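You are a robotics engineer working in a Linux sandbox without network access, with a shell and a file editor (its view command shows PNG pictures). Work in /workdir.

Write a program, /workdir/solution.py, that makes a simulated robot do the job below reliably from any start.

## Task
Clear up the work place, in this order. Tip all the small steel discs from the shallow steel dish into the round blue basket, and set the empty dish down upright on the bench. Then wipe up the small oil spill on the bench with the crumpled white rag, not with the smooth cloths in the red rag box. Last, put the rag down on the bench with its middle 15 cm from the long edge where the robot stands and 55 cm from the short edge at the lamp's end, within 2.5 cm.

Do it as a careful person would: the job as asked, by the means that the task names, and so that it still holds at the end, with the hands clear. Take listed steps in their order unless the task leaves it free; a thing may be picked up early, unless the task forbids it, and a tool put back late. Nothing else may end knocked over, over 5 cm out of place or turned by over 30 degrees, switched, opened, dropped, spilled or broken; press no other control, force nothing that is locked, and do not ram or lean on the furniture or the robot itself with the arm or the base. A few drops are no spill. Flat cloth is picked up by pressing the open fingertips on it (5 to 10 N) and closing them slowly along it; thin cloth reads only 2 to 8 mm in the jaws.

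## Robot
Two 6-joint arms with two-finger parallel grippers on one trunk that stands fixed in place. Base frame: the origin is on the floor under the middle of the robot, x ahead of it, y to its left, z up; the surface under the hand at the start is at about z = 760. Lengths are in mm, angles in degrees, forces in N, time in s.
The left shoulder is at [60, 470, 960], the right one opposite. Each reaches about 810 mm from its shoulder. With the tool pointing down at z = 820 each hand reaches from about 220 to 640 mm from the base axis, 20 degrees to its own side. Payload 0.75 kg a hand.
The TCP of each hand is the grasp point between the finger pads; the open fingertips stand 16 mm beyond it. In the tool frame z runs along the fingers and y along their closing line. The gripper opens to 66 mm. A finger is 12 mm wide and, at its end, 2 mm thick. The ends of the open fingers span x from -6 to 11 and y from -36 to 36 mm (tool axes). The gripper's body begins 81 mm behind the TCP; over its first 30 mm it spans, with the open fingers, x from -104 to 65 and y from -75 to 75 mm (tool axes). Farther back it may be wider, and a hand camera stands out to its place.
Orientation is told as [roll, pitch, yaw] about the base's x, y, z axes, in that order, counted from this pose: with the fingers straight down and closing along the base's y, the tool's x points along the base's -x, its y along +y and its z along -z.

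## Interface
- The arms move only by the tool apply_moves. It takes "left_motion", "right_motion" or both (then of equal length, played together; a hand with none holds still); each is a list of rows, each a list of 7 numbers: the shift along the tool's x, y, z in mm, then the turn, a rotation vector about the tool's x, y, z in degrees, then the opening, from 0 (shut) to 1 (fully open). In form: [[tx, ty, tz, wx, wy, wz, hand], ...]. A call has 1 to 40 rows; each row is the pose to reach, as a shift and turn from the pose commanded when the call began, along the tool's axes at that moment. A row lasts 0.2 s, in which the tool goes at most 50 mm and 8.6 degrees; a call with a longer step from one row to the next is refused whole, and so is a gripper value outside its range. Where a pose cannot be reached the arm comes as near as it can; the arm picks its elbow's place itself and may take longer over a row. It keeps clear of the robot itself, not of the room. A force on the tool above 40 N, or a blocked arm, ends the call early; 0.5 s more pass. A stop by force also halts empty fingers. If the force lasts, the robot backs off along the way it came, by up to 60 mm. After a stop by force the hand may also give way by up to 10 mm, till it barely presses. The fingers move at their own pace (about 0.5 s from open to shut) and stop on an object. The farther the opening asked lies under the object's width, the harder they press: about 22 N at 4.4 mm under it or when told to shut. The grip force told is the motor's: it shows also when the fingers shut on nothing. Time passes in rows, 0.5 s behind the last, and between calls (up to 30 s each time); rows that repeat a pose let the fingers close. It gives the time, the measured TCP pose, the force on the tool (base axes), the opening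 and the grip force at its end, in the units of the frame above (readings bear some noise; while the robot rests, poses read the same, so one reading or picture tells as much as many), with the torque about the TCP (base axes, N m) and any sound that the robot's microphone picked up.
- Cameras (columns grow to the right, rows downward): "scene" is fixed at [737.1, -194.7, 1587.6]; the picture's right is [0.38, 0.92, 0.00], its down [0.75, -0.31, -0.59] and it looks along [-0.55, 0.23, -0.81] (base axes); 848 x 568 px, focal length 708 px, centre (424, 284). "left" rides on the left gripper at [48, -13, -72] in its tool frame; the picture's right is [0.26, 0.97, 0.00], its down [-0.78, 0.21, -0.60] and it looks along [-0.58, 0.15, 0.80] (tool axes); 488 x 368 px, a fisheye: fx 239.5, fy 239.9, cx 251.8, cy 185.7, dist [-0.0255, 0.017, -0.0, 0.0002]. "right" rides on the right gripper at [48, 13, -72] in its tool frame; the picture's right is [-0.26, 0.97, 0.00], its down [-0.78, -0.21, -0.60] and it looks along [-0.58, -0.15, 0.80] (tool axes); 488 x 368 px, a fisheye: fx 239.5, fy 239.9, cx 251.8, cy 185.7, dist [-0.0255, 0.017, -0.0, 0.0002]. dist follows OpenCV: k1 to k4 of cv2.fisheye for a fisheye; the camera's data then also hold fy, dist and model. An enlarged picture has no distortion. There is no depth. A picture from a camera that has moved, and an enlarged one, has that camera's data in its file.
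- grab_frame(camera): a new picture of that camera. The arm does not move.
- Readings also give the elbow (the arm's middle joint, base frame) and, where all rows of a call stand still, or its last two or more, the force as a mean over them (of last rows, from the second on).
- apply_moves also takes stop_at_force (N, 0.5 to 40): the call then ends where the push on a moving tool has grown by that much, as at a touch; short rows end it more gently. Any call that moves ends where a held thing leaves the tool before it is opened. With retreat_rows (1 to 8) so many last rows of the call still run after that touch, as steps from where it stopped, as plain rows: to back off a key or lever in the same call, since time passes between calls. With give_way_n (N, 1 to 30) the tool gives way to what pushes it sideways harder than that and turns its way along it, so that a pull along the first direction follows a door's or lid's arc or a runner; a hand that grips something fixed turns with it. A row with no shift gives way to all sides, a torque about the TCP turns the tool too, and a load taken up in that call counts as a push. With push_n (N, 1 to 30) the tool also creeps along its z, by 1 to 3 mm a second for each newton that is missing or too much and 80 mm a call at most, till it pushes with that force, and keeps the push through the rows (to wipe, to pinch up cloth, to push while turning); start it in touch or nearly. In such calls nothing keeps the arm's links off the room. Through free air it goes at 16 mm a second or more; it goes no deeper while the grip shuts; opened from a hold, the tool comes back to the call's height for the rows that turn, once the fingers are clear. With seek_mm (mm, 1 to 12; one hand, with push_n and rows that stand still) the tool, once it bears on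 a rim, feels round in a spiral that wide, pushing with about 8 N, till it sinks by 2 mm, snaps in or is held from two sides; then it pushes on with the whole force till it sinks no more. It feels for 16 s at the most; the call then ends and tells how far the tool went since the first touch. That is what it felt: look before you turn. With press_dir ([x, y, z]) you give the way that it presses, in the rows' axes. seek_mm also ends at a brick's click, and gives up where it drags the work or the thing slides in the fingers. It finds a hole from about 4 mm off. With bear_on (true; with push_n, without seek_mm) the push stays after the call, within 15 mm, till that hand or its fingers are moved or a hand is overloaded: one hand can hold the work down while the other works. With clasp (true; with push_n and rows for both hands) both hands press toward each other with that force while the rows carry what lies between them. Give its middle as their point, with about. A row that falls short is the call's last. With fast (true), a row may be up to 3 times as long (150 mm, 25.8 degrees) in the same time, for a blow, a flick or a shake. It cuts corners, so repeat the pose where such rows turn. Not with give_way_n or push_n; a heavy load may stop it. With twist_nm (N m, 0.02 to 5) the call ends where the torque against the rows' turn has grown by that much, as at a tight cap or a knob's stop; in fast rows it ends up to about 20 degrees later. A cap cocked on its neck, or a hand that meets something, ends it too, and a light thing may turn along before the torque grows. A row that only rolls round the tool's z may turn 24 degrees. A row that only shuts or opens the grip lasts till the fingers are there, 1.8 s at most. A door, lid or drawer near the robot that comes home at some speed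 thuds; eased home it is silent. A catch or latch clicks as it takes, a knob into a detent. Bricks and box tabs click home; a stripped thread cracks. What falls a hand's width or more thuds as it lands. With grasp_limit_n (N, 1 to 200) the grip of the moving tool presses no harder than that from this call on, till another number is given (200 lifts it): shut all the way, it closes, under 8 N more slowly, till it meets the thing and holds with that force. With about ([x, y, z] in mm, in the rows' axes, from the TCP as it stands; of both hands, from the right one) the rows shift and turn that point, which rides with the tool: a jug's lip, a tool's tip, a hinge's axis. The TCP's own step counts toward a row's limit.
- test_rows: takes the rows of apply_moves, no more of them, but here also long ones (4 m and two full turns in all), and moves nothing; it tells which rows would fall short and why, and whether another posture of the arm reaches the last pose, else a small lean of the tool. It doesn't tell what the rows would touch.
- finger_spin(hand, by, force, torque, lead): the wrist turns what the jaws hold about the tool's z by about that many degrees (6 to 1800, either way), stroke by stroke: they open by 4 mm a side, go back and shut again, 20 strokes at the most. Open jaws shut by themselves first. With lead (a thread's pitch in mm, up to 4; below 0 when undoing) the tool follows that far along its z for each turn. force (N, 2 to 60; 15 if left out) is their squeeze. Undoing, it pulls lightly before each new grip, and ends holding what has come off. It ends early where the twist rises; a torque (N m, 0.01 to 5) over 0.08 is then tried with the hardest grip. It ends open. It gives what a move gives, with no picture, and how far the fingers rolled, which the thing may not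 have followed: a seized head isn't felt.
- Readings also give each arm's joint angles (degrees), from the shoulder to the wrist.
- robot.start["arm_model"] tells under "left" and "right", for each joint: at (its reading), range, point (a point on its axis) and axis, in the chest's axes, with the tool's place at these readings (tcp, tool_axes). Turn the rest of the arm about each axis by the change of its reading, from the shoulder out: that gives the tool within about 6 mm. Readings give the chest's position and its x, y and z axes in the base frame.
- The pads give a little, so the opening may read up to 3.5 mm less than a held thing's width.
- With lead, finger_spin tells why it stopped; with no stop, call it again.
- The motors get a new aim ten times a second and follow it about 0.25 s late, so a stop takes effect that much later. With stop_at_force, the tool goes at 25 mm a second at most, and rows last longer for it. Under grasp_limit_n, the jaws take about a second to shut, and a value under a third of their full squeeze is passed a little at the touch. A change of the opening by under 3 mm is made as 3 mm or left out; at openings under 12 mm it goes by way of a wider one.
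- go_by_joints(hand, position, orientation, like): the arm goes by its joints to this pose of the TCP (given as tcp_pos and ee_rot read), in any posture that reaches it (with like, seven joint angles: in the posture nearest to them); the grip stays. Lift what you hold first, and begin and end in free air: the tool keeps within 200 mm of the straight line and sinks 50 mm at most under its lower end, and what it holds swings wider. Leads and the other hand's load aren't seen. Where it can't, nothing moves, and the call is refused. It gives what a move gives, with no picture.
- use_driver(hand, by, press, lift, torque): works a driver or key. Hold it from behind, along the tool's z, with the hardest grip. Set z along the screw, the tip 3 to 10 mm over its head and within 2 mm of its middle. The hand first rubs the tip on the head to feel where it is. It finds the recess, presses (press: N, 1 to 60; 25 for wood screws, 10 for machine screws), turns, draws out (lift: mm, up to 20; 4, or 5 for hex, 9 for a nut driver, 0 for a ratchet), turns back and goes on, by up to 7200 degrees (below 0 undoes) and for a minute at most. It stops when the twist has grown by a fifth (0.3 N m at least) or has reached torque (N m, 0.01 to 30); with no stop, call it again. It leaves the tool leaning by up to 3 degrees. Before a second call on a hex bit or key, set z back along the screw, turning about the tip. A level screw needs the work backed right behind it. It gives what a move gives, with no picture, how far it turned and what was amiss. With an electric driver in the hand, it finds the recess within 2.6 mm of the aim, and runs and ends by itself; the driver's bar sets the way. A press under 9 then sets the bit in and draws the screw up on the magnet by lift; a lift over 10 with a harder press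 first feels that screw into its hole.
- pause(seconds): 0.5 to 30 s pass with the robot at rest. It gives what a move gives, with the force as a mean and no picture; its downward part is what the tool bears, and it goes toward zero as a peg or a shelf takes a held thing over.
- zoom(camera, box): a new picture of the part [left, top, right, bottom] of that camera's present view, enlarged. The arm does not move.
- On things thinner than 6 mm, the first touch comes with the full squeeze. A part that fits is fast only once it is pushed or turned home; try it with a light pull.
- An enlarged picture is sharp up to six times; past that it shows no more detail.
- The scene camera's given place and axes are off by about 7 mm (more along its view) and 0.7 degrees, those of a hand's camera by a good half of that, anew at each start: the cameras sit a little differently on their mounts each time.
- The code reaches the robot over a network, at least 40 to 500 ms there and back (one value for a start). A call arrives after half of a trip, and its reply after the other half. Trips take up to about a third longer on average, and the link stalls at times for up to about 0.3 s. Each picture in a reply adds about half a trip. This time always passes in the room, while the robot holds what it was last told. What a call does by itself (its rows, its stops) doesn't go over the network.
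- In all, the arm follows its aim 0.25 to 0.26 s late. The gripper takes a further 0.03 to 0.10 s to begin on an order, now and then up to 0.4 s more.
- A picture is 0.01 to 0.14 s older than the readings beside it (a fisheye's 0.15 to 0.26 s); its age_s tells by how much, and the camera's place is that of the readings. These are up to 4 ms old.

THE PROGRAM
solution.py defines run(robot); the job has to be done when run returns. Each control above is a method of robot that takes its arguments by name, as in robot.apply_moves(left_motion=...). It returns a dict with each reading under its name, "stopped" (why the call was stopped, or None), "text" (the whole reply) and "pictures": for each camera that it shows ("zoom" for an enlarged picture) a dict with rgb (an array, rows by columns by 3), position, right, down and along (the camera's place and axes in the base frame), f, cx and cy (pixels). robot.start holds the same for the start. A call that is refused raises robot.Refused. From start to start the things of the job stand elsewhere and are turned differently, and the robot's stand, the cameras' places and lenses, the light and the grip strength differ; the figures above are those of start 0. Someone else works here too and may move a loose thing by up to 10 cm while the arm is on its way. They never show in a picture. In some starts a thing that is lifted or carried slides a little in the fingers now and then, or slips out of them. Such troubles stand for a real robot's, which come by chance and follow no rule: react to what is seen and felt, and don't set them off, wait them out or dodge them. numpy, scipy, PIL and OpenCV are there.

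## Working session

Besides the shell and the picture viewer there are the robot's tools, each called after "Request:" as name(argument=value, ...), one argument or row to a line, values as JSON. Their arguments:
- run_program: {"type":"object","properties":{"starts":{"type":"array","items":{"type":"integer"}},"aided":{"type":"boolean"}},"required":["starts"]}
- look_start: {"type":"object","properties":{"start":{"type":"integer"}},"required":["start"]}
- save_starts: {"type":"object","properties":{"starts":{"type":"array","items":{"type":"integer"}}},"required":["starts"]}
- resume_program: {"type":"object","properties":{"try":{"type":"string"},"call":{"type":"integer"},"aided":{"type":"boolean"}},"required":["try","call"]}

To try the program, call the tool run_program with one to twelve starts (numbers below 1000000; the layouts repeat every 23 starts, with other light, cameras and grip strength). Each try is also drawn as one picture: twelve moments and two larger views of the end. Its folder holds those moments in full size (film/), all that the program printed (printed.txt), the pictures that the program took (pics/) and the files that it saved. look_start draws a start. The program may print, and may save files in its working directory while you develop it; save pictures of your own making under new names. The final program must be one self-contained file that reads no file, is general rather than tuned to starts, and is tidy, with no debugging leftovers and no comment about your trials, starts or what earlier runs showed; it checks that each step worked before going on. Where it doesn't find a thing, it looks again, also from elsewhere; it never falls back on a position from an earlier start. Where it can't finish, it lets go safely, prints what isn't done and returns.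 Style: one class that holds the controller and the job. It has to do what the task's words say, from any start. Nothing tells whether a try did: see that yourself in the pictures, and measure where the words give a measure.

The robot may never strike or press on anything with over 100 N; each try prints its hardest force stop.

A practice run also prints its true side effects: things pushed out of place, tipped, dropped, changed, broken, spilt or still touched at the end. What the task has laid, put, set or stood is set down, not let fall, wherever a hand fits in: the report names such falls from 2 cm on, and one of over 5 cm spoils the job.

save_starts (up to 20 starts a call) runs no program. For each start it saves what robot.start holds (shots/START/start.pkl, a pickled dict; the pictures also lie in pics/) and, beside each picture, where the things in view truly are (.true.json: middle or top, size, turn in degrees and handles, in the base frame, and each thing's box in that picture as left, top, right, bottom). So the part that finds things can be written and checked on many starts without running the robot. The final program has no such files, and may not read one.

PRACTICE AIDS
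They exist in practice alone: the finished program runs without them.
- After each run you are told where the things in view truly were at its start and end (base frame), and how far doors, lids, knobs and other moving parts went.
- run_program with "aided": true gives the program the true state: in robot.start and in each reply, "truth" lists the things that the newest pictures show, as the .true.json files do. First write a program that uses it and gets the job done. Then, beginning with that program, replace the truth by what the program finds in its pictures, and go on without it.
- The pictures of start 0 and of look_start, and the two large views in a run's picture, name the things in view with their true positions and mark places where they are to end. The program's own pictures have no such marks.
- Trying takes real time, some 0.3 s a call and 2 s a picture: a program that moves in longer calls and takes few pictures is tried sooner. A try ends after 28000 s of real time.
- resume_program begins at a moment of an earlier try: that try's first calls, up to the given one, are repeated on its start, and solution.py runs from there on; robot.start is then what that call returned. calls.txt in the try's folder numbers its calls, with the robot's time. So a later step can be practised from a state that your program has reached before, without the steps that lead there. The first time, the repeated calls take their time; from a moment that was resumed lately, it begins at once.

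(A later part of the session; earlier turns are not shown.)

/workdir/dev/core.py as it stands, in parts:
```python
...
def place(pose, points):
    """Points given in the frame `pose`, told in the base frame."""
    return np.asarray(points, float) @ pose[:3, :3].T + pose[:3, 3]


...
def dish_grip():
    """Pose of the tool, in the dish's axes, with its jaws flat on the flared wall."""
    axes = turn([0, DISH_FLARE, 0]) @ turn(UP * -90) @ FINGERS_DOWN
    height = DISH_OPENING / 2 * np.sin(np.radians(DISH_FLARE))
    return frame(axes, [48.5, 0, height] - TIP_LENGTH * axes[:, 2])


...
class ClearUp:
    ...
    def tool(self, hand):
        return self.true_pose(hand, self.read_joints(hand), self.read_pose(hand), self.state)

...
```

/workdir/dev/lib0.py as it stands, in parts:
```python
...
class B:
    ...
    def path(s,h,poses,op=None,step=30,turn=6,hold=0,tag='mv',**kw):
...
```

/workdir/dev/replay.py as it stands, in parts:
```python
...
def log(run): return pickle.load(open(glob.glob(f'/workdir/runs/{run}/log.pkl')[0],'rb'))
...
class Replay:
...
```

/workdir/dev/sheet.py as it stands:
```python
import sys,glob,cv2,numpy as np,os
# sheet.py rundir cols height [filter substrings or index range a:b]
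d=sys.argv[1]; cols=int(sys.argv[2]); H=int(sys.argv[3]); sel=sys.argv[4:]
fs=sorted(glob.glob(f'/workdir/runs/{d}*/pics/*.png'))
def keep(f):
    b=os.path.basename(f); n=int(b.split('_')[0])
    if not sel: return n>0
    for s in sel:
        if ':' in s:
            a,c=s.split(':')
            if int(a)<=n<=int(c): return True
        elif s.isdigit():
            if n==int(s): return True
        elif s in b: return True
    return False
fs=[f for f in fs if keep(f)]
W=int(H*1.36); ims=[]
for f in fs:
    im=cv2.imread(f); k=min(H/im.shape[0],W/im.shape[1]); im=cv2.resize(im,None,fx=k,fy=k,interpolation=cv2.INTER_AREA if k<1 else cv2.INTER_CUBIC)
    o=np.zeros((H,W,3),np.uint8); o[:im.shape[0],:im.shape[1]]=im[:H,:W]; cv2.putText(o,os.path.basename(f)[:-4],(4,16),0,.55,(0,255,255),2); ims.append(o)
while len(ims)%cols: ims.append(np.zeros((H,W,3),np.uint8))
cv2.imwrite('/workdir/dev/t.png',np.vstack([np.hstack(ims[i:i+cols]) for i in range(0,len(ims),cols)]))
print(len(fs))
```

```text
truly, at the start (base frame, mm): steel sample dish middle [304.0, 212.0, 772.0], turned -176.0 degrees; blue basket middle [445.0, 40.0, 793.0], turned -90.0 degrees; sample disc middle [292.0, 211.0, 765.0], turned -79.0 degrees; sample disc middle [311.0, 202.0, 765.0], turned -79.0 degrees; sample disc middle [309.0, 223.0, 765.0], turned -114.0 degrees; sample disc middle [272.0, 209.0, 765.0], turned -141.0 degrees; sample disc middle [286.0, 185.0, 765.0], turned -169.0 degrees; sample disc middle [314.0, 181.0, 765.0], turned -130.0 degrees; sample disc middle [334.0, 200.0, 765.0], turned -127.0 degrees; sample disc middle [332.0, 228.0, 765.0], turned -170.0 degrees; sample disc middle [309.0, 244.0, 765.0], turned -170.0 degrees; sample disc middle [282.0, 236.0, 765.0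], turned -56.0 degrees; green bench top top [635.0, -650.0, 760.0], turned -90.0 degrees; white rag middle [313.0, -197.0, 768.0], its own corners [[227.0, -219.0, 760.0], [348.0, -282.0, 760.0], [387.0, -169.0, 764.0], [282.0, -105.0, 760.0]], 76% lying open; passed disc middle [450.0, -310.0, 770.0], turned -61.0 degrees; dimmer dial middle [557.0, 136.0, 797.0], turned to 0.0 degrees (shut 0.0, open 270.0)
truly, at the end (base frame, mm): steel sample dish middle [425.0, 439.0, 772.0], turned -131.0 degrees; blue basket middle [445.0, 40.0, 793.0], turned -90.0 degrees; sample disc middle [471.0, 48.0, 765.0], turned 97.0 degrees; sample disc middle [478.0, 66.0, 769.0], turned -87.0 degrees; sample disc middle [463.0, 76.0, 768.0], turned -24.0 degrees; sample disc middle [482.0, 44.0, 768.0], turned 177.0 degrees; sample disc middle [463.0, 50.0, 768.0], turned -21.0 degrees; sample disc middle [452.0, 55.0, 766.0], turned 38.0 degrees; sample disc middle [448.0, 53.0, 767.0], turned 8.0 degrees; sample disc middle [430.0, 70.0, 765.0], turned -61.0 degrees; sample disc middle [449.0, 74.0, 768.0], turned 139.0 degrees; sample disc middle [462.0, 71.0, 768.0], turned -77.0 degrees; green bench top top [635.0, -650.0, 760.0], turned -90.0 degrees; white rag middle [313.0, -197.0, 768.0], its own corners [[227.0, -219.0, 760.0], [348.0, -282.0, 760.0], [387.0, -169.0, 764.0], [282.0, -105.0, 760.0]], 76% lying open; dimmer dial middle [557.0, 136.0, 797.0], turned to 0.0 degrees (shut 0.0, open 270.0); steel disc middle [316.0, -377.0, 764.0], turned -14.0 degrees
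truly, parts that move: dimmer dial turns from 0 (shut) to 270 (open) degrees: 0 at the start, 0 to 0 on the way, 0 at the end
  65] press<grasp_dish         l true [315.2 267.7 787.1] read [316.4, 269.2, 782.9] F [-1.  5. 15.] w 43.9 0.0  
#20  26.5 [  76] set_jaws<grasp_dish      l true [314.7 267.8 784.1] read [315.8, 269.3, 779.9] F [1. 2. 5.] w 2.9 33.4  
#21  29.6 [  94] empty_dish<run           l true [307.6 271.6 883. ] read [309.8, 272.7, 878.6] F [  0.  -2. -11.] w 2.9 33.2  
   pic#23 left saw ['long'] basket [439.4  42.3] dish [300.4 212.6] goal [343.6 269.6] skew -0.0
#24  36.0 [ 147] empty_dish<run           l true [343.4   9.7 886.4] read [344.4, 5.1, 886.1] F [-7. 17. -1.] w 2.9 33.4  
#25  40.5 [ 189] empty_dish<run           l true [389.1  53.6 924.1] read [388.7, 52.9, 917.3] F [-15.   8.   2.] w 2.9 32.9  
   pic#27 left saw [] basket [439.4  42.3] dish [300.4 212.6] goal [343.6 269.6] skew -0.0
#28  47.5 [ 236] empty_dish<run           l true [429.5  92.8 939.2] read [426.6, 89.6, 932.9] F [-15.   6.   6.] w 2.9 33.1  heard: thud, thud
   pic#30 left saw [] basket [439.4  42.3] dish [300.4 212.6] goal [343.6 269.6] skew -0.0
#31  54.8 [ 261] empty_dish<run           l true [344.4   6.7 894.1] read [345.6, 2.3, 895.4] F [-5. 13. -0.] w 3.1 33.2  
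#32  59.6 [ 276] empty_dish<run           l true [389.4 481.3 894. ] read [390.6, 483.7, 892.0] F [-11.  -5.  -1.] w 3.1 33.0  
#33  62.2 [ 283] empty_dish<run           l true [394.2 484.1 787.9] read [394.5, 485.9, 785.9] F [2. 2. 6.] w 3.1 32.7  
#34  64.1 [ 288] press<empty_dish         l true [394.  483.8 782.9] read [394.2, 485.6, 780.9] F [1. 3. 9.] w 3.1 32.4  
#35  66.2 [ 292] set_jaws<empty_dish      l true [396.5 478.9 785.2] read [396.7, 480.7, 783.1] F [-2. -7.  9.] w 42.7 0.0  
#36  68.5 [ 297] nudge<empty_dish         l true [375.1 501.1 836.7] read [375.7, 503.4, 834.5] F [ 4.  1. -9.] w 43.9 0.0  
#37  70.0 [ 301] nudge<empty_dish         l true [376.  501.4 923.5] read [377.2, 504.2, 921.3] F [ 0. -0. -9.] w 43.9 0.0  
#38  72.0 [ 304] set_jaws<empty_dish      l true [377.2 501.7 926.9] read [378.4, 504.5, 924.7] F [ 5.  1. -5.] w 66.0 0.0  
#39  73.5 [ 307] travel<look_down_on      l true [394.5 426.7 926.4] read [398.4, 427.9, 926.0] F [-13.   3.  -2.] w 66.0 0.1  
   pic#41 left saw ['dish'] basket [439.4  42.2] dish [420.5 438.1] goal [343.6 269.7] skew -0.0
#42  77.2 [ 318] travel<look_down_on      l true [400.5  63.4 972.7] read [403.5, 61.2, 971.6] F [-16.  20.  -7.] w 66.0 0.1  
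   pic#44 left saw ['basket', 'dish', 'long'] basket [440.4  41.3] dish [ 676.9 -438.3] goal [344.2 268.9] skew 0.0

start 11: the program ran to its end; ended at 81 s after 44 calls; force stops 0; side effects: sample disc on the floor; picture: runs/010_start11/film.png
truly, at the start (base frame, mm): steel sample dish middle [275.0, 154.0, 772.0], turned -166.0 degrees; blue basket middle [445.0, 40.0, 793.0], turned -90.0 degrees; sample disc middle [263.0, 151.0, 765.0], turned -69.0 degrees; sample disc middle [284.0, 145.0, 765.0], turned -69.0 degrees; sample disc middle [278.0, 166.0, 765.0], turned -104.0 degrees; sample disc middle [243.0, 146.0, 765.0], turned -131.0 degrees; sample disc middle [262.0, 124.0, 765.0], turned -159.0 degrees; sample disc middle [290.0, 125.0, 765.0], turned -119.0 degrees; sample disc middle [307.0, 148.0, 765.0], turned -116.0 degrees; sample disc middle [300.0, 175.0, 765.0], turned -160.0 degrees; sample disc middle [274.0, 187.0, 765.0], turned -160.0 degrees; sample disc middle [249.0, 174.0, 765.0], turned -46.0 degrees; green bench top top [635.0, -650.0, 760.0], turned -90.0 degrees; white rag middle [313.0, -197.0, 768.0], its own corners [[227.0, -219.0, 760.0], [349.0, -282.0, 760.0], [387.0, -168.0, 764.0], [282.0, -105.0, 760.0]], 76% lying open; dimmer dial middle [557.0, 136.0, 797.0], turned to 0.0 degrees (shut 0.0, open 270.0); lamp dimmer middle [582.0, 244.0, 794.0], turned -4.0 degrees
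truly, at the end (base frame, mm): steel sample dish middle [423.0, 431.0, 772.0], turned -113.0 degrees; blue basket middle [445.0, 40.0, 793.0], turned -90.0 degrees; sample disc middle [466.0, 68.0, 765.0], turned -166.0 degrees; sample disc middle [444.0, 51.0, 765.0], turned 125.0 degrees; sample disc middle [479.0, 41.0, 766.0], turned 132.0 degrees; sample disc middle [228.0, 73.0, 761.0], turned 45.0 degrees; sample disc middle [470.0, 59.0, 768.0], turned 76.0 degrees; sample disc middle [446.0, 71.0, 765.0], turned 3.0 degrees; sample disc middle [480.0, 60.0, 768.0], turned -136.0 degrees; sample disc middle [478.0, 34.0, 767.0], turned 174.0 degrees; white rag middle [313.0, -197.0, 768.0], its own corners [[227.0, -219.0, 760.0], [349.0, -282.0, 760.0], [387.0, -168.0, 764.0], [282.0, -105.0, 760.0]], 76% lying open; dimmer dial middle [557.0, 136.0, 797.0], turned to 0.0 degrees (shut 0.0, open 270.0); steel disc middle [317.0, -377.0, 764.0], turned -14.0 degrees; steel disc middle [320.0, -369.0, 761.0], turned -67.0 degrees; steel disc middle [336.0, -377.0, 764.0], turned 27.0 degrees; steel disc middle [313.0, -390.0, 763.0], turned -11.0 degrees
truly, parts that move: dimmer dial turns from 0 (shut) to 270 (open) degrees: 0 at the start, 0 to 0 on the way, 0 at the end
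ish         l true [303.6 203.6 785.8] read [302.3, 206.4, 788.6] F [-6.  7. 10.] w 44.0 0.2  
#20  25.2 [  71] set_jaws<grasp_dish      l true [303.6 202.6 785.1] read [302.3, 205.4, 788.0] F [-2.  3.  6.] w 3.2 33.4  
#21  28.3 [  92] empty_dish<run           l true [299.2 205.8 886. ] read [296.8, 209.9, 888.7] F [  1.   0. -11.] w 3.2 32.8  heard: thud, thud, thud, thud
   pic#23 left saw ['long'] basket [444.4  38.4] dish [278.2 154.7] goal [352.1 264.9] skew -1.1
#24  35.5 [ 141] empty_dish<run           l true [348.9   2.8 890.7] read [353.7, 16.0, 888.7] F [-8. 18. -1.] w 3.2 32.7  
#25  42.9 [ 206] empty_dish<run           l true [396.3  49.1 927.1] read [399.8, 56.1, 934.4] F [-14.   8.   2.] w 3.2 33.0  
   pic#27 left saw [] basket [444.4  38.4] dish [278.2 154.7] goal [352.1 264.9] skew -1.1
#28  49.7 [ 255] empty_dish<run           l true [436.8  87.3 944.2] read [442.9, 99.0, 954.1] F [-16.   6.   6.] w 3.2 33.0  heard: thud
   pic#30 left saw [] basket [444.4  38.4] dish [278.2 154.7] goal [352.1 264.9] skew -1.1
#31  57.0 [ 281] empty_dish<run           l true [348.7   2.3 896.1] read [352.8, 15.4, 895.0] F [-8. 18. -2.] w 3.2 33.4  
#32  61.5 [ 297] empty_dish<run           l true [402.2 475.6 897.6] read [397.4, 475.6, 900.5] F [-11.  -5.  -1.] w 3.2 33.5  
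#33  64.2 [ 305] empty_dish<run           l true [404.3 476.8 789.8] read [401.8, 476.7, 793.3] F [2. 1. 6.] w 3.2 32.8  
#34  66.1 [ 313] press<empty_dish         l true [403.9 476.6 787.8] read [401.5, 476.4, 791.4] F [2. 2. 7.] w 3.2 33.5  
#35  68.7 [ 319] set_jaws<empty_dish      l true [403.4 476.2 786.5] read [401.0, 476.0, 790.1] F [-3. -2.  5.] w 44.0 0.1  
#36  70.8 [ 324] nudge<empty_dish         l true [386.8 498.3 839.2] read [383.1, 497.7, 842.7] F [ -0.  -2. -10.] w 44.0 0.1  
#37  72.2 [ 329] nudge<empty_dish         l true [390.1 499.8 928.8] read [385.0, 499.2, 931.9] F [ 1.  1. -9.] w 44.0 0.1  
#38  74.9 [ 335] set_jaws<empty_dish      l true [389.7 499.7 929.4] read [384.6, 499.1, 932.6] F [3. 0. 1.] w 66.0 0.0  
#39  76.3 [ 338] travel<look_down_on      l true [402.8 422.3 926.4] read [395.1, 426.2, 927.5] F [-12.   2.  -2.] w 66.0 0.0  
   pic#41 left saw ['dish'] basket [444.4  38.3] dish [429.1 427. ] goal [352.2 265. ] skew -1.1
#42  79.9 [ 351] travel<look_down_on      l true [406.4  59.5 972.8] read [406.1, 70.3, 973.6] F [-17.  21.  -7.] w 66.0 0.1  
   pic#44 left saw ['basket', 'long'] basket [445.6  36.9] dish [429.8 426.1] goal [353.3 264.7] skew -1.1

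start 13: the program ran to its end; ended at 79 s after 44 calls; force stops 0; side effects: none; picture: runs/010_start13/film.png
truly, at the start (base frame, mm): steel sample dish middle [260.0, 78.0, 772.0], turned 102.0 degrees; blue basket middle [445.0, 40.0, 793.0], turned -90.0 degrees; sample disc middle [257.0, 90.0, 765.0], turned -161.0 degrees; sample disc middle [251.0, 70.0, 765.0], turned -161.0 degrees; sample disc middle [272.0, 74.0, 765.0], turned 164.0 degrees; sample disc middle [253.0, 110.0, 765.0], turned 137.0 degrees; sample disc middle [231.0, 92.0, 765.0], turned 109.0 degrees; sample disc middle [230.0, 64.0, 765.0], turned 148.0 degrees; sample disc middle [252.0, 46.0, 765.0], turned 151.0 degrees; sample disc middle [280.0, 52.0, 765.0], turned 108.0 degrees; sample disc middle [293.0, 78.0, 765.0], turned 108.0 degrees; sample disc middle [281.0, 103.0, 765.0], turned -138.0 degrees; white rag middle [313.0, -197.0, 768.0], its own corners [[227.0, -219.0, 760.0], [348.0, -282.0, 760.0], [387.0, -169.0, 764.0], [282.0, -105.0, 760.0]], 76% lying open; dimmer dial middle [557.0, 136.0, 797.0], turned to 0.0 degrees (shut 0.0, open 270.0); lamp dimmer middle [582.0, 244.0, 794.0], turned -5.0 degrees; passed disc middle [450.0, -310.0, 770.0], turned -61.0 degrees
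truly, at the end (base frame, mm): steel sample dish middle [430.0, 432.0, 772.0], turned 160.0 degrees; blue basket middle [445.0, 40.0, 793.0], turned -90.0 degrees; sample disc middle [480.0, 44.0, 767.0], turned -57.0 degrees; sample disc middle [478.0, 52.0, 765.0], turned -68.0 degrees; sample disc middle [474.0, 48.0, 770.0], turned -103.0 degrees; sample disc middle [472.0, 19.0, 765.0], turned 158.0 degrees; sample disc middle [473.0, 30.0, 767.0], turned -148.0 degrees; sample disc middle [471.0, 26.0, 768.0], turned -114.0 degrees; sample disc middle [442.0, 53.0, 766.0], turned -155.0 degrees; sample disc middle [429.0, 68.0, 766.0], turned -94.0 degrees; sample disc middle [460.0, 59.0, 768.0], turned 107.0 degrees; white rag middle [313.0, -197.0, 768.0], its own corners [[227.0, -219.0, 760.0], [348.0, -282.0, 760.0], [387.0, -169.0, 764.0], [282.0, -105.0, 760.0]], 76% lying open; dimmer dial middle [557.0, 136.0, 797.0], turned to 0.0 degrees (shut 0.0, open 270.0); steel disc middle [316.0, -377.0, 764.0], turned -14.0 degrees; steel disc middle [336.0, -377.0, 764.0], turned 27.0 degrees; steel disc middle [320.0, -369.0, 761.0], turned -67.0 degrees
truly, parts that move: dimmer dial turns from 0 (shut) to 270 (open) degrees: 0 at the start, 0 to 0 on the way, 0 at the end
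2] press<grasp_dish         l true [279.1 132.7 785.8] read [288.7, 126.6, 788.4] F [-10.  13.  10.] w 43.9 0.2  
#20  26.3 [  71] set_jaws<grasp_dish      l true [279.5 130.7 785.7] read [289.2, 124.7, 788.3] F [-4.  3.  4.] w 1.9 23.2  
#21  29.4 [  89] empty_dish<run           l true [275.4 136.6 883.7] read [281.3, 127.9, 887.4] F [ -2.   1. -11.] w 1.9 23.0  
   pic#23 left saw ['long'] basket [436.   44.6] dish [254.8  81.2] goal [341.  271.2] skew 0.1
#24  36.2 [ 140] empty_dish<run           l true [333.8  28.  893.1] read [331.2, 20.3, 893.8] F [-7. 20. -2.] w 1.9 23.2  
#25  40.5 [ 185] empty_dish<run           l true [389.8  62.7 927.5] read [401.1, 56.7, 934.8] F [-20.  12.   1.] w 1.9 23.0  
   pic#27 left saw [] basket [436.   44.6] dish [254.8  81.2] goal [341.  271.2] skew 0.1
#28  47.5 [ 243] empty_dish<run           l true [435.8  94.7 944.1] read [449.3, 91.5, 952.4] F [-24.   9.   7.] w 1.9 23.3  heard: thud, thud
   pic#30 left saw [] basket [436.   44.6] dish [254.8  81.2] goal [341.  271.2] skew 0.1
#31  55.0 [ 267] empty_dish<run           l true [335.7  22.2 903.2] read [333.3, 14.9, 905.9] F [ 2. -3.  5.] w 1.9 23.3  
#32  59.8 [ 282] empty_dish<run           l true [385.8 481.8 895.8] read [395.7, 483.9, 900.9] F [-13.  -5.  -2.] w 2.2 23.1  
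#33  62.5 [ 289] empty_dish<run           l true [393.6 484.9 794.2] read [402.3, 491.9, 797.5] F [4. 2. 6.] w 1.9 22.8  
#34  64.4 [ 295] press<empty_dish         l true [393.7 484.5 788.7] read [402.3, 491.8, 791.9] F [4. 2. 6.] w 1.9 22.7  
#35  66.7 [ 300] set_jaws<empty_dish      l true [393.3 484.2 787.9] read [401.9, 491.5, 791.1] F [-1. -0.  6.] w 43.9 0.0  
#36  68.8 [ 304] nudge<empty_dish         l true [371.7 505.2 841.1] read [381.4, 509.6, 844.9] F [  8.   1. -10.] w 43.9 0.0  
#37  70.3 [ 308] nudge<empty_dish         l true [371.6 509.1 926.7] read [381.7, 509.6, 931.6] F [ -0.  -2. -11.] w 43.9 0.0  
#38  72.4 [ 312] set_jaws<empty_dish      l true [371.7 509.3 928.7] read [381.8, 509.7, 933.7] F [ -0.  -2. -10.] w 66.0 0.1  
#39  73.8 [ 314] travel<look_down_on      l true [391.1 428.7 925.9] read [397.7, 421.7, 928.4] F [-15.   1.  -4.] w 66.0 0.0  
   pic#41 left saw ['dish'] basket [436.3  44.2] dish [422.8 436.8] goal [341.3 271.6] skew 0.1
#42  77.6 [ 325] travel<look_down_on      l true [397.   66.1 972.8] read [397.3, 56.9, 975.5] F [-20.  23.  -8.] w 66.0 0.0  
   pic#44 left saw ['basket', 'long'] basket [438.3  42.8] dish [423.5 436.5] goal [342.2 272.1] skew 0.2
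```

```bash
cd /workdir; python3 dev/sheet.py 010_start11 3 368 19:60; cp dev/t.png dev/h.png; ls runs/010_start7/film runs/010_start11/film; sed -n 1,200p runs/010_start11/printed.txt | cut -c1-200 | sed -n 9,22p
```

```text
6
runs/010_start11/film:
00_0s.png
01_5s.png
02_11s.png
03_23s.png
04_28s.png
05_35s.png
06_43s.png
07_50s.png
08_57s.png
09_71s.png
10_76s.png
11_81s.png

runs/010_start7/film:
00_0s.png
01_6s.png
02_14s.png
03_19s.png
04_25s.png
05_31s.png
06_37s.png
07_46s.png
08_52s.png
09_60s.png
10_68s.png
11_72s.png
   pic#10 left saw ['basket', 'dish', 'long'] basket [444.7  39.1] dish [278.2 154.9] goal [351.7 267.5] skew -0.9
#11  13.1 [  35] travel<survey            l true [321.5 168.9 963.7] read [319.1, 177.9, 967.5] F [ 14. -13.  -1.] w 66.0 0.0  
   pic#13 left saw ['dish', 'long'] basket [444.6  39.3] dish [277.9 154.8] goal [351.3 267.8] skew -0.8
#14  16.2 [  43] travel<grasp_dish        l true [312.9 220.1 893.4] read [310.2, 224.6, 897.0] F [12. -7. -3.] w 66.0 0.2  
#15  18.0 [  47] grasp_dish<empty_dish    l true [315.  220.1 826.5] read [313.0, 224.1, 830.2] F [ 2. -2.  6.] w 44.0 0.1  
   pic#17 left saw ['dish', 'long'] basket [444.4  38.2] dish [278.3 154.7] goal [352.2 265.1] skew -1.1
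#18  21.4 [  57] nudge<grasp_dish         l true [304.1 204.  787.8] read [302.7, 206.8, 790.6] F [-5.  4.  5.] w 44.0 0.1  
#19  23.2 [  61] press<grasp_dish         l true [303.6 203.6 785.8] read [302.3, 206.4, 788.6] F [-6.  7. 10.] w 44.0 0.2  
#20  25.2 [  71] set_jaws<grasp_dish      l true [303.6 202.6 785.1] read [302.3, 205.4, 788.0] F [-2.  3.  6.] w 3.2 33.4  
#21  28.3 [  92] empty_dish<run           l true [299.2 205.8 886. ] read [296.8, 209.9, 888.7] F [  1.   0. -11.] w 3.2 32.8  heard: thud, thud, thud, thud
   pic#23 left saw ['long'] basket [444.4  38.4] dish [278.2 154.7] goal [352.1 264.9] skew -1.1
#24  35.5 [ 141] empty_dish<run           l true [348.9   2.8 890.7] read [353.7, 16.0, 888.7] F [-8. 18. -1.] w 3.2 32.7  
#25  42.9 [ 206] empty_dish<run           l true [396.3  49.1 927.1] read [399.8, 56.1, 934.4] F [-14.   8.   2.] w 3.2 33.0  
   pic#27 left saw [] basket [444.4  38.4] dish [278.2 154.7] goal [352.1 264.9] skew -1.1
```

View /workdir/dev/h.png

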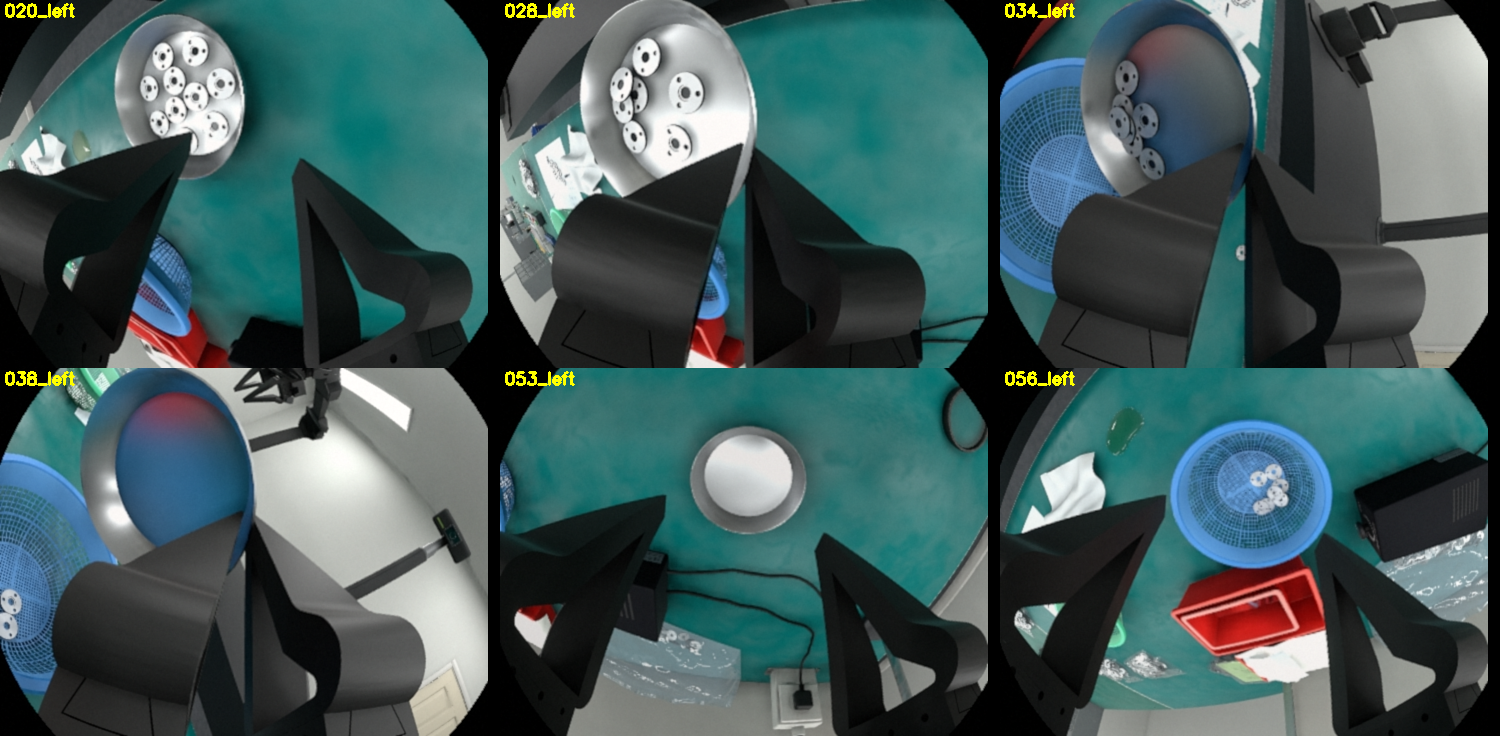

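View /workdir/runs/010_start7/film.png

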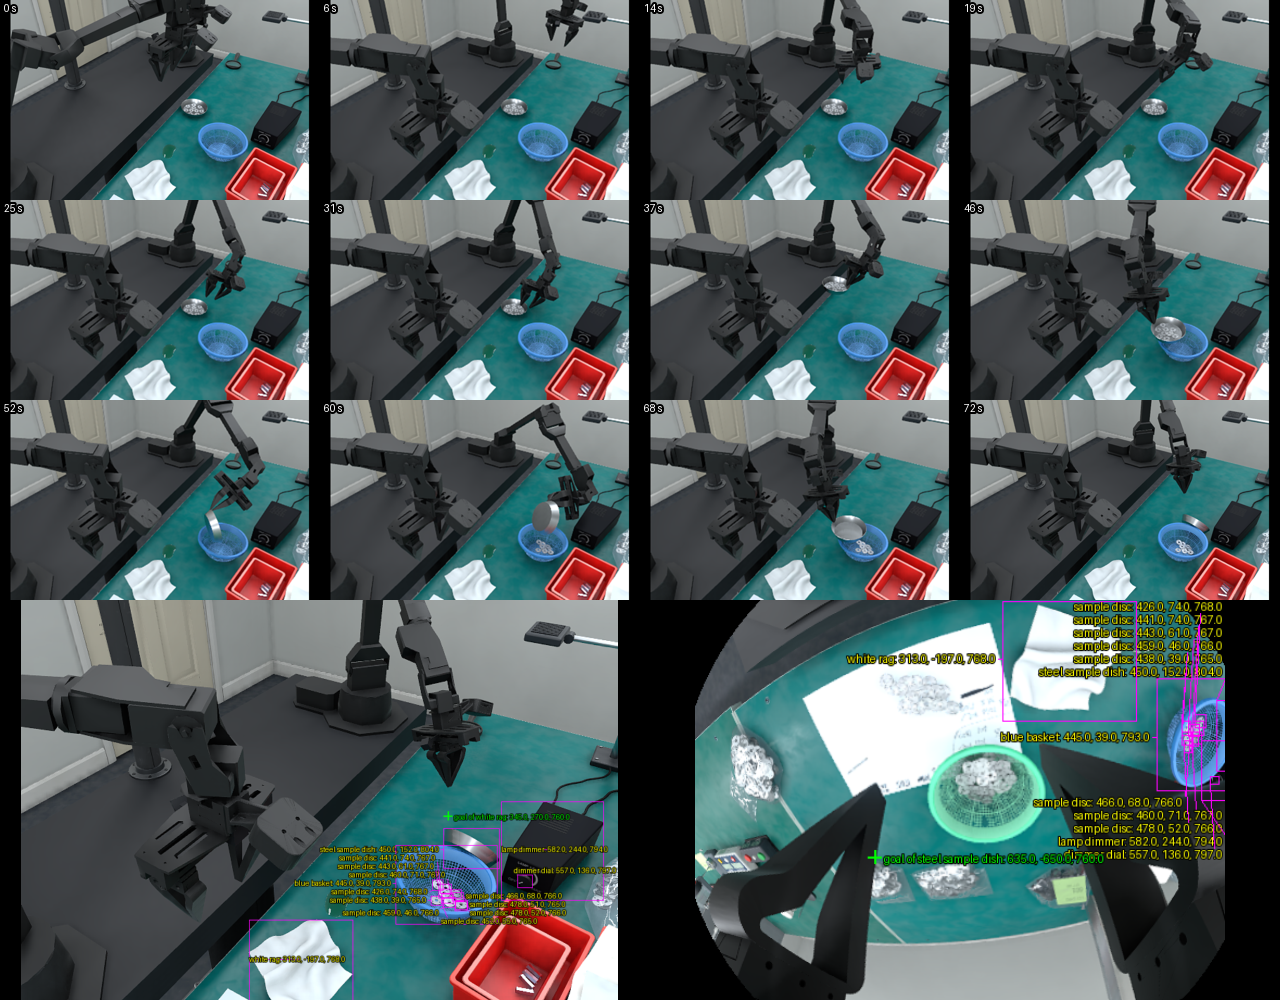

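```bash
cd /workdir/dev; python3 - <<'E'
from replay import *
L=log('010_start11')
print(L[21]['args']); print(L[21]['text'])
rows=np.array(L[21]['args']['left_motion'])
open('../solution.py','w').write('''
import numpy as np
def run(robot):
    step=%r
    def look():
        r=robot.grab_frame(camera='left')
        for t in r.get('truth',[]):
            if 'dish' in t['name']: print(t)
        print([tuple(t['middle']) for t in r.get('truth',[]) if t['name']=='sample disc'])
    look()
    for k in range(5):
        r=robot.apply_moves(left_motion=[(np.array(step)*i).tolist() for i in (1,2)])
        print(r['time_s'],r['left_tcp_pos'],r['left_width'],r['left_gripper_force'],r['stopped'],[l for l in r['text'].split('\\n') if 'heard' in l])
        look()
'''%rows[0].tolist())
print(L[17]['truth'][:2])
E
```

```text
{'left_motion': [[0.4799696648155134, -4.295161554844725, -8.459323411676564, -0.014937469777017822, 0.071475084035241, -0.02818781803536786, 0.0], [0.9599393296310836, -8.590323109689365, -16.918646823353015, -0.029874939554034797, 0.1429501680704829, -0.056375636070733336, 0.0], [1.4399089944465402, -12.885484664534047, -25.377970235029466, -0.04481240933105464, 0.2144252521057255, -0.08456345410610526, 0.0], [1.9198786592619967, -17.180646219378787, -33.83729364670603, -0.05974987910807146, 0.2859003361409671, -0.1127512721414708, 0.0], [2.399848324077567, -21.475807774223412, -42.29661705838248, -0.07468734888509121, 0.35737542017620955, -0.1409390901768406, 0.0], [2.8798179888930235, -25.77096932906811, -50.755940470059045, -0.08962481866210786, 0.4288505042114521, -0.16912690821220994, 0.0], [3.3597876537085654, -30.06613088391279, -59.215263881735495, -0.10456228843912622, 0.5003255882466934, -0.197314726247579, 0.0], [3.8397573185240503, -34.36129243875749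, -67.67458729341195, -0.11949975821614195, 0.5718006722819359, -0.2255025442829435, 0.0], [4.319726983339507, -38.65645399360217, -76.13391070508851, -0.1344372279931639, 0.6432757563171773, -0.2536903623183123, 0.0], [4.799696648155049, -42.95161554844681, -84.59323411676485, -0.14937469777017975, 0.7147508403524185, -0.281878180353682, 0.0], [5.279666312970562, -47.24677710329149, -93.05255752844141, -0.16431216754719868, 0.7862259243876609, -0.31006599838904797, 0.0], [5.7596359777860755, -51.541938658136175, -101.51188094011798, -0.17924963732421562, 0.8577010084229039, -0.33825381642441593, 0.0]]}
time_s: 28.3
left_tcp_pos: [296.8, 209.9, 888.7]
left_ee_rot: [-26.7, 4.4, -29.2]
left_contact_force: [0.7, 0.3, -11.3]
left_moment: [-0.11, -0.31, 0.19]
left_width: 3.2
left_gripper_force: 32.8
left_joint angles: [32.8, 9.4, 0.0, 117.4, 31.6, 60.0, -13.2]
left_elbow: [150.1, 412.0, 1246.0]
right_tcp_pos: [296.3, -330.1, 1041.9]
right_ee_rot: [0.8, 1.2, 1.5]
right_contact_force: [3.6, 3.6, 0.3]
right_moment: [-0.08, 0.06, -0.01]
right_width: 66.0
right_gripper_force: 0.1
right_joint angles: [29.7, -15.3, 0.0, 109.9, 1.3, 86.2, 28.1]
right_elbow: [41.1, -480.9, 1265.1]
left joints allow a turn about the tool's z of: [160.0, -180.0]
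chest position: [-0.1, 0.1, 959.8]
chest axes: [[1.0, 0.0, 0.0], [0.0, 1.0, 0.0], [0.0, 0.0, 1.0]]
heard: thud, thud, thud, thud
[{'name': 'steel sample dish', 'centre': [275.0, 154.0, 772.0], 'size': [110.0, 107.0, 23.0], 'yaw': -166.0, 'tilt': 0, 'foot_top_z': [760.0, 783.0]}, {'name': 'blue basket', 'centre': [445.0, 40.0, 793.0], 'size': [166.0, 166.0, 66.0], 'yaw': -90.0, 'tilt': 0, 'foot_top_z': [760.0, 826.0]}]
```

Request:
resume_program(
  try="runs/010_start11",
  call=20,
  aided=true,
)

```text
start 11: the program crashed; ended at 26 s after 1 calls; force stops 0; side effects: sample dish is still touched; picture: runs/011_start11/film.png
truly, at the start (base frame, mm): steel sample dish middle [275.0, 154.0, 772.0], turned -166.0 degrees; blue basket middle [445.0, 40.0, 793.0], turned -90.0 degrees; sample disc middle [263.0, 151.0, 765.0], turned -69.0 degrees; sample disc middle [284.0, 145.0, 765.0], turned -69.0 degrees; sample disc middle [278.0, 166.0, 765.0], turned -104.0 degrees; sample disc middle [243.0, 146.0, 765.0], turned -131.0 degrees; sample disc middle [262.0, 124.0, 765.0], turned -159.0 degrees; sample disc middle [290.0, 125.0, 765.0], turned -119.0 degrees; sample disc middle [307.0, 148.0, 765.0], turned -116.0 degrees; sample disc middle [300.0, 175.0, 765.0], turned -160.0 degrees; sample disc middle [274.0, 187.0, 765.0], turned -160.0 degrees; sample disc middle [249.0, 174.0, 765.0], turned -46.0 degrees; green bench top top [635.0, -650.0, 760.0], turned -90.0 degrees; white rag middle [313.0, -197.0, 768.0], its own corners [[227.0, -219.0, 760.0], [349.0, -282.0, 760.0], [387.0, -168.0, 764.0], [282.0, -105.0, 760.0]], 76% lying open; dimmer dial middle [557.0, 136.0, 797.0], turned to 0.0 degrees (shut 0.0, open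 270.0); lamp dimmer middle [582.0, 244.0, 794.0], turned -4.0 degrees
truly, at the end (base frame, mm): steel sample dish middle [271.0, 158.0, 774.0], turned -171.0 degrees; blue basket middle [445.0, 40.0, 793.0], turned -90.0 degrees; sample disc middle [262.0, 157.0, 767.0], turned -73.0 degrees; sample disc middle [281.0, 150.0, 768.0], turned -76.0 degrees; sample disc middle [278.0, 170.0, 767.0], turned -107.0 degrees; sample disc middle [242.0, 154.0, 768.0], turned -133.0 degrees; sample disc middle [259.0, 133.0, 769.0], turned -165.0 degrees; sample disc middle [287.0, 131.0, 769.0], turned -126.0 degrees; sample disc middle [301.0, 151.0, 768.0], turned -125.0 degrees; sample disc middle [298.0, 177.0, 766.0], turned -168.0 degrees; sample disc middle [274.0, 190.0, 765.0], turned -164.0 degrees; sample disc middle [249.0, 179.0, 766.0], turned -48.0 degrees; white rag middle [313.0, -197.0, 768.0], its own corners [[227.0, -219.0, 760.0], [349.0, -282.0, 760.0], [387.0, -168.0, 764.0], [282.0, -105.0, 760.0]], 76% lying open; dimmer dial middle [557.0, 136.0, 797.0], turned to 0.0 degrees (shut 0.0, open 270.0); lamp dimmer middle [582.0, 244.0, 794.0], turned -4.0 degrees; steel disc middle [317.0, -377.0, 764.0], turned -14.0 degrees
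truly, parts that move: dimmer dial turns from 0 (shut) to 270 (open) degrees: 0 at the start, 0 to 0 on the way, 0 at the end
{'name': 'steel sample dish', 'centre': [271.0, 158.0, 774.0], 'size': [110.0, 107.0, 23.0], 'yaw': -171.0, 'tilt': 3, 'foot_top_z': [759.0, 790.0]}
Traceback (most recent call last):
  File "solution.py", line 10, in run
    look()
    ~~~~^^
  File "solution.py", line 9, in look
    print([tuple(t['middle']) for t in r.get('truth',[]) if t['name']=='sample disc'])
                 ~^^^^^^^^^^
KeyError: 'middle'
```

```bash
cd /workdir; sed -i "s/t\['middle'\]/map(int,t['centre'])/" solution.py
```

```text
(no output)
```

Request:
resume_program(
  try="runs/010_start11",
  call=20,
  aided=true,
)

```text
start 11: the program ran to its end; ended at 32 s after 11 calls; force stops 0; side effects: sample dish is still touched; picture: runs/012_start11/film.png
truly, at the start (base frame, mm): steel sample dish middle [275.0, 154.0, 772.0], turned -166.0 degrees; blue basket middle [445.0, 40.0, 793.0], turned -90.0 degrees; sample disc middle [263.0, 151.0, 765.0], turned -69.0 degrees; sample disc middle [284.0, 145.0, 765.0], turned -69.0 degrees; sample disc middle [278.0, 166.0, 765.0], turned -104.0 degrees; sample disc middle [243.0, 146.0, 765.0], turned -131.0 degrees; sample disc middle [262.0, 124.0, 765.0], turned -159.0 degrees; sample disc middle [290.0, 125.0, 765.0], turned -119.0 degrees; sample disc middle [307.0, 148.0, 765.0], turned -116.0 degrees; sample disc middle [300.0, 175.0, 765.0], turned -160.0 degrees; sample disc middle [274.0, 187.0, 765.0], turned -160.0 degrees; sample disc middle [249.0, 174.0, 765.0], turned -46.0 degrees; green bench top top [635.0, -650.0, 760.0], turned -90.0 degrees; white rag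 middle [313.0, -197.0, 768.0], its own corners [[227.0, -219.0, 760.0], [349.0, -282.0, 760.0], [387.0, -168.0, 764.0], [282.0, -105.0, 760.0]], 76% lying open; dimmer dial middle [557.0, 136.0, 797.0], turned to 0.0 degrees (shut 0.0, open 270.0); lamp dimmer middle [582.0, 244.0, 794.0], turned -4.0 degrees
truly, at the end (base frame, mm): steel sample dish middle [266.0, 162.0, 856.0], turned -172.0 degrees; blue basket middle [445.0, 40.0, 793.0], turned -90.0 degrees; sample disc middle [256.0, 161.0, 850.0], turned -74.0 degrees; sample disc middle [275.0, 153.0, 850.0], turned -76.0 degrees; sample disc middle [272.0, 173.0, 849.0], turned -107.0 degrees; sample disc middle [236.0, 158.0, 851.0], turned -134.0 degrees; sample disc middle [253.0, 136.0, 851.0], turned -166.0 degrees; sample disc middle [281.0, 134.0, 850.0], turned -127.0 degrees; sample disc middle [295.0, 154.0, 849.0], turned -126.0 degrees; sample disc middle [293.0, 180.0, 848.0], turned -168.0 degrees; sample disc middle [268.0, 193.0, 849.0], turned -164.0 degrees; sample disc middle [244.0, 183.0, 850.0], turned -49.0 degrees; white rag middle [313.0, -197.0, 768.0], its own corners [[227.0, -219.0, 760.0], [349.0, -282.0, 760.0], [387.0, -168.0, 764.0], [282.0, -105.0, 760.0]], 76% lying open; steel disc middle [317.0, -377.0, 764.0], turned -14.0 degrees; steel disc middle [320.0, -369.0, 761.0], turned -67.0 degrees; steel disc middle [336.0, -377.0, 764.0], turned 27.0 degrees
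truly, parts that move: dimmer dial turns from 0 (shut) to 270 (open) degrees: 0 at the start, 0 to 0 on the way, 0 at the end
{'name': 'steel sample dish', 'centre': [271.0, 158.0, 774.0], 'size': [110.0, 107.0, 23.0], 'yaw': -171.0, 'tilt': 3, 'foot_top_z': [759.0, 790.0]}
[(262, 157, 767), (281, 150, 768), (278, 170, 767), (242, 154, 768), (259, 133, 769), (287, 131, 769), (301, 151, 768), (298, 177, 766), (274, 190, 765), (249, 179, 766)]
26.5 [299.2, 208.6, 794.6] 3.2 32.7 None []
{'name': 'steel sample dish', 'centre': [268.0, 162.0, 781.0], 'size': [110.0, 107.0, 23.0], 'yaw': -172.0, 'tilt': 2, 'foot_top_z': [766.0, 795.0]}
[(258, 161, 774), (277, 154, 774), (274, 173, 773), (238, 159, 774), (255, 137, 775), (283, 135, 775), (297, 155, 774), (295, 181, 773), (270, 194, 773), (246, 183, 773)]
27.7 [297.6, 209.5, 812.3] 3.2 33.0 None []
{'name': 'steel sample dish', 'centre': [266.0, 162.0, 799.0], 'size': [110.0, 107.0, 23.0], 'yaw': -172.0, 'tilt': 3, 'foot_top_z': [784.0, 814.0]}
[(257, 162, 792), (276, 154, 792), (273, 174, 791), (237, 159, 793), (254, 137, 793), (282, 135, 792), (296, 155, 791), (293, 181, 790), (269, 194, 791), (244, 184, 792)]
29.0 [297.7, 209.1, 831.6] 3.2 33.3 None []
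{'name': 'steel sample dish', 'centre': [267.0, 161.0, 818.0], 'size': [110.0, 107.0, 23.0], 'yaw': -172.0, 'tilt': 2, 'foot_top_z': [804.0, 833.0]}
[(257, 160, 812), (276, 153, 812), (273, 173, 811), (237, 158, 813), (254, 136, 813), (282, 134, 812), (296, 154, 811), (294, 180, 810), (269, 193, 810), (245, 182, 811)]
30.2 [297.2, 208.5, 850.4] 3.2 33.0 None []
{'name': 'steel sample dish', 'centre': [266.0, 161.0, 837.0], 'size': [110.0, 107.0, 23.0], 'yaw': -172.0, 'tilt': 3, 'foot_top_z': [822.0, 852.0]}
[(257, 160, 830), (276, 153, 830), (273, 172, 829), (237, 157, 831), (254, 135, 831), (282, 133, 830), (296, 154, 829), (293, 180, 829), (269, 193, 829), (244, 182, 830)]
31.5 [296.6, 209.3, 869.8] 3.2 32.9 None []
{'name': 'steel sample dish', 'centre': [266.0, 161.0, 856.0], 'size': [110.0, 107.0, 23.0], 'yaw': -172.0, 'tilt': 3, 'foot_top_z': [841.0, 871.0]}
[(256, 161, 850), (275, 153, 849), (272, 173, 849), (236, 158, 851), (253, 136, 851), (281, 134, 850), (295, 154, 849), (293, 180, 848), (268, 193, 848), (243, 183, 850)]
```

```bash
cd /workdir; python3 - <<'E'
s=open('solution.py').read()
s=s.replace("range(5)","range(1)").replace("in (1,2)","in range(1,13)")
open('solution.py','w').write(s)
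E
```

```text
(no output)
```

Request:
resume_program(
  try="runs/010_start11",
  call=20,
  aided=true,
)

```text
start 11: the program ran to its end; ended at 29 s after 3 calls; force stops 0; side effects: sample dish is still touched; picture: runs/013_start11/film.png
truly, at the start (base frame, mm): steel sample dish middle [275.0, 154.0, 772.0], turned -166.0 degrees; blue basket middle [445.0, 40.0, 793.0], turned -90.0 degrees; sample disc middle [263.0, 151.0, 765.0], turned -69.0 degrees; sample disc middle [284.0, 145.0, 765.0], turned -69.0 degrees; sample disc middle [278.0, 166.0, 765.0], turned -104.0 degrees; sample disc middle [243.0, 146.0, 765.0], turned -131.0 degrees; sample disc middle [262.0, 124.0, 765.0], turned -159.0 degrees; sample disc middle [290.0, 125.0, 765.0], turned -119.0 degrees; sample disc middle [307.0, 148.0, 765.0], turned -116.0 degrees; sample disc middle [300.0, 175.0, 765.0], turned -160.0 degrees; sample disc middle [274.0, 187.0, 765.0], turned -160.0 degrees; sample disc middle [249.0, 174.0, 765.0], turned -46.0 degrees; green bench top top [635.0, -650.0, 760.0], turned -90.0 degrees; white rag middle [313.0, -197.0, 768.0], its own corners [[227.0, -219.0, 760.0], [349.0, -282.0, 760.0], [387.0, -168.0, 764.0], [282.0, -105.0, 760.0]], 76% lying open; dimmer dial middle [557.0, 136.0, 797.0], turned to 0.0 degrees (shut 0.0, open 270.0); lamp dimmer middle [582.0, 244.0, 794.0], turned -4.0 degrees
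truly, at the end (base frame, mm): steel sample dish middle [265.0, 162.0, 876.0], turned -172.0 degrees; blue basket middle [445.0, 40.0, 793.0], turned -90.0 degrees; sample disc middle [256.0, 161.0, 870.0], turned -74.0 degrees; sample disc middle [275.0, 154.0, 869.0], turned -76.0 degrees; sample disc middle [272.0, 173.0, 869.0], turned -107.0 degrees; sample disc middle [236.0, 158.0, 870.0], turned -134.0 degrees; sample disc middle [252.0, 137.0, 870.0], turned -166.0 degrees; sample disc middle [281.0, 135.0, 869.0], turned -127.0 degrees; sample disc middle [294.0, 155.0, 868.0], turned -126.0 degrees; sample disc middle [292.0, 181.0, 867.0], turned -168.0 degrees; sample disc middle [268.0, 194.0, 868.0], turned -164.0 degrees; sample disc middle [243.0, 183.0, 869.0], turned -49.0 degrees; white rag middle [313.0, -197.0, 768.0], its own corners [[227.0, -219.0, 760.0], [349.0, -282.0, 760.0], [387.0, -168.0, 764.0], [282.0, -105.0, 760.0]], 76% lying open; steel disc middle [317.0, -377.0, 764.0], turned -14.0 degrees; steel disc middle [320.0, -369.0, 761.0], turned -67.0 degrees; steel disc middle [336.0, -377.0, 764.0], turned 27.0 degrees
truly, parts that move: dimmer dial turns from 0 (shut) to 270 (open) degrees: 0 at the start, 0 to 0 on the way, 0 at the end
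{'name': 'steel sample dish', 'centre': [271.0, 158.0, 774.0], 'size': [110.0, 107.0, 23.0], 'yaw': -171.0, 'tilt': 3, 'foot_top_z': [759.0, 790.0]}
[(262, 157, 767), (281, 150, 768), (278, 170, 767), (242, 154, 768), (259, 133, 769), (287, 131, 769), (301, 151, 768), (298, 177, 766), (274, 190, 765), (249, 179, 766)]
28.5 [296.3, 209.9, 889.0] 3.2 32.7 None []
{'name': 'steel sample dish', 'centre': [265.0, 162.0, 876.0], 'size': [110.0, 107.0, 23.0], 'yaw': -172.0, 'tilt': 3, 'foot_top_z': [860.0, 891.0]}
[(256, 161, 870), (275, 154, 869), (272, 173, 868), (236, 158, 870), (252, 137, 870), (281, 135, 869), (294, 155, 868), (292, 181, 867), (268, 194, 868), (243, 183, 869)]
```

```bash
cd /workdir/dev; python3 - <<'E'
from replay import *
import glob,os
for run in sorted(os.path.basename(p) for p in glob.glob('../runs/010_*')):
    L=log(run); out=[]
    j=ClearUp(Replay(L))
    for i,r in enumerate(L):
        if 'left_tcp_pos' in r: j.reading=r
        if r['call']=='grab_frame' and j.reading['left_width']<10:
            j.state=r['state']; T=j.tool('left')
            for t in r['truth']:
                if 'dish' in t['name']:
                    exp=np.linalg.inv(dish_grip())
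                    c=np.linalg.inv(T)@np.r_[t['centre'],1]
                    out.append(f"{c[:3]} tilt{t['tilt']}")
    print(run,' | '.join(out))
print(place(np.linalg.inv(dish_grip()),[0,0,11.5]))
E
```

```text
010_start1 [  4.8 -43.4  30.3] tilt3 | [  2.2 -44.3  26.8] tilt77 | [  3.1 -42.3  27.2] tilt117
010_start10 [ -3.  -42.3  31.1] tilt3 | [  0.6 -48.1  28.6] tilt77 | [  3.  -45.9  27.8] tilt117
010_start11 [  6.4 -45.3  37.1] tilt3 | [  0.2 -44.1  35.1] tilt76 | [ -0.2 -41.4  34.9] tilt116
010_start13 [ -6.8 -43.3  32.7] tilt3 | [  3.4 -49.7  31.5] tilt77 | [  5.5 -47.2  32.8] tilt117
010_start2 [  1.7 -38.3  29.3] tilt2 | [  5.1 -50.   24.3] tilt76 | [  9.9 -44.6  24.2] tilt116
010_start3 [ -2.8 -39.8  29.1] tilt2 | [  1.8 -50.4  26.1] tilt76 | [  4.8 -45.6  25.6] tilt116
010_start4 [ -2.  -43.   30.7] tilt3 | [  6.  -50.3  27.7] tilt78 | [  7.4 -46.5  28. ] tilt115
010_start5 [  1.2 -42.6  31.1] tilt2 | [ -1.1 -46.5  28.1] tilt76 | [  0.8 -44.   26.5] tilt116
010_start6 [  0.7 -41.   31.7] tilt2 | [ -4.8 -44.8  29.1] tilt77 | [ -3.7 -42.1  27.7] tilt117
010_start7 [ -1.2 -42.3  31.5] tilt4 | [  7.8 -48.7  46. ] tilt77 | [  8.3 -47.1  42.5] tilt115
010_start8 [ -0.2 -45.2  32.8] tilt3 | [  5.6 -47.1  39.2] tilt73 | [  5.7 -46.   40.3] tilt112
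010_start9 [  5.6 -39.7  29.7] tilt1 | [ -3.7 -42.5  28. ] tilt77 | [ -3.8 -40.3  26.7] tilt116
[  0.  -44.9  34.5]
```

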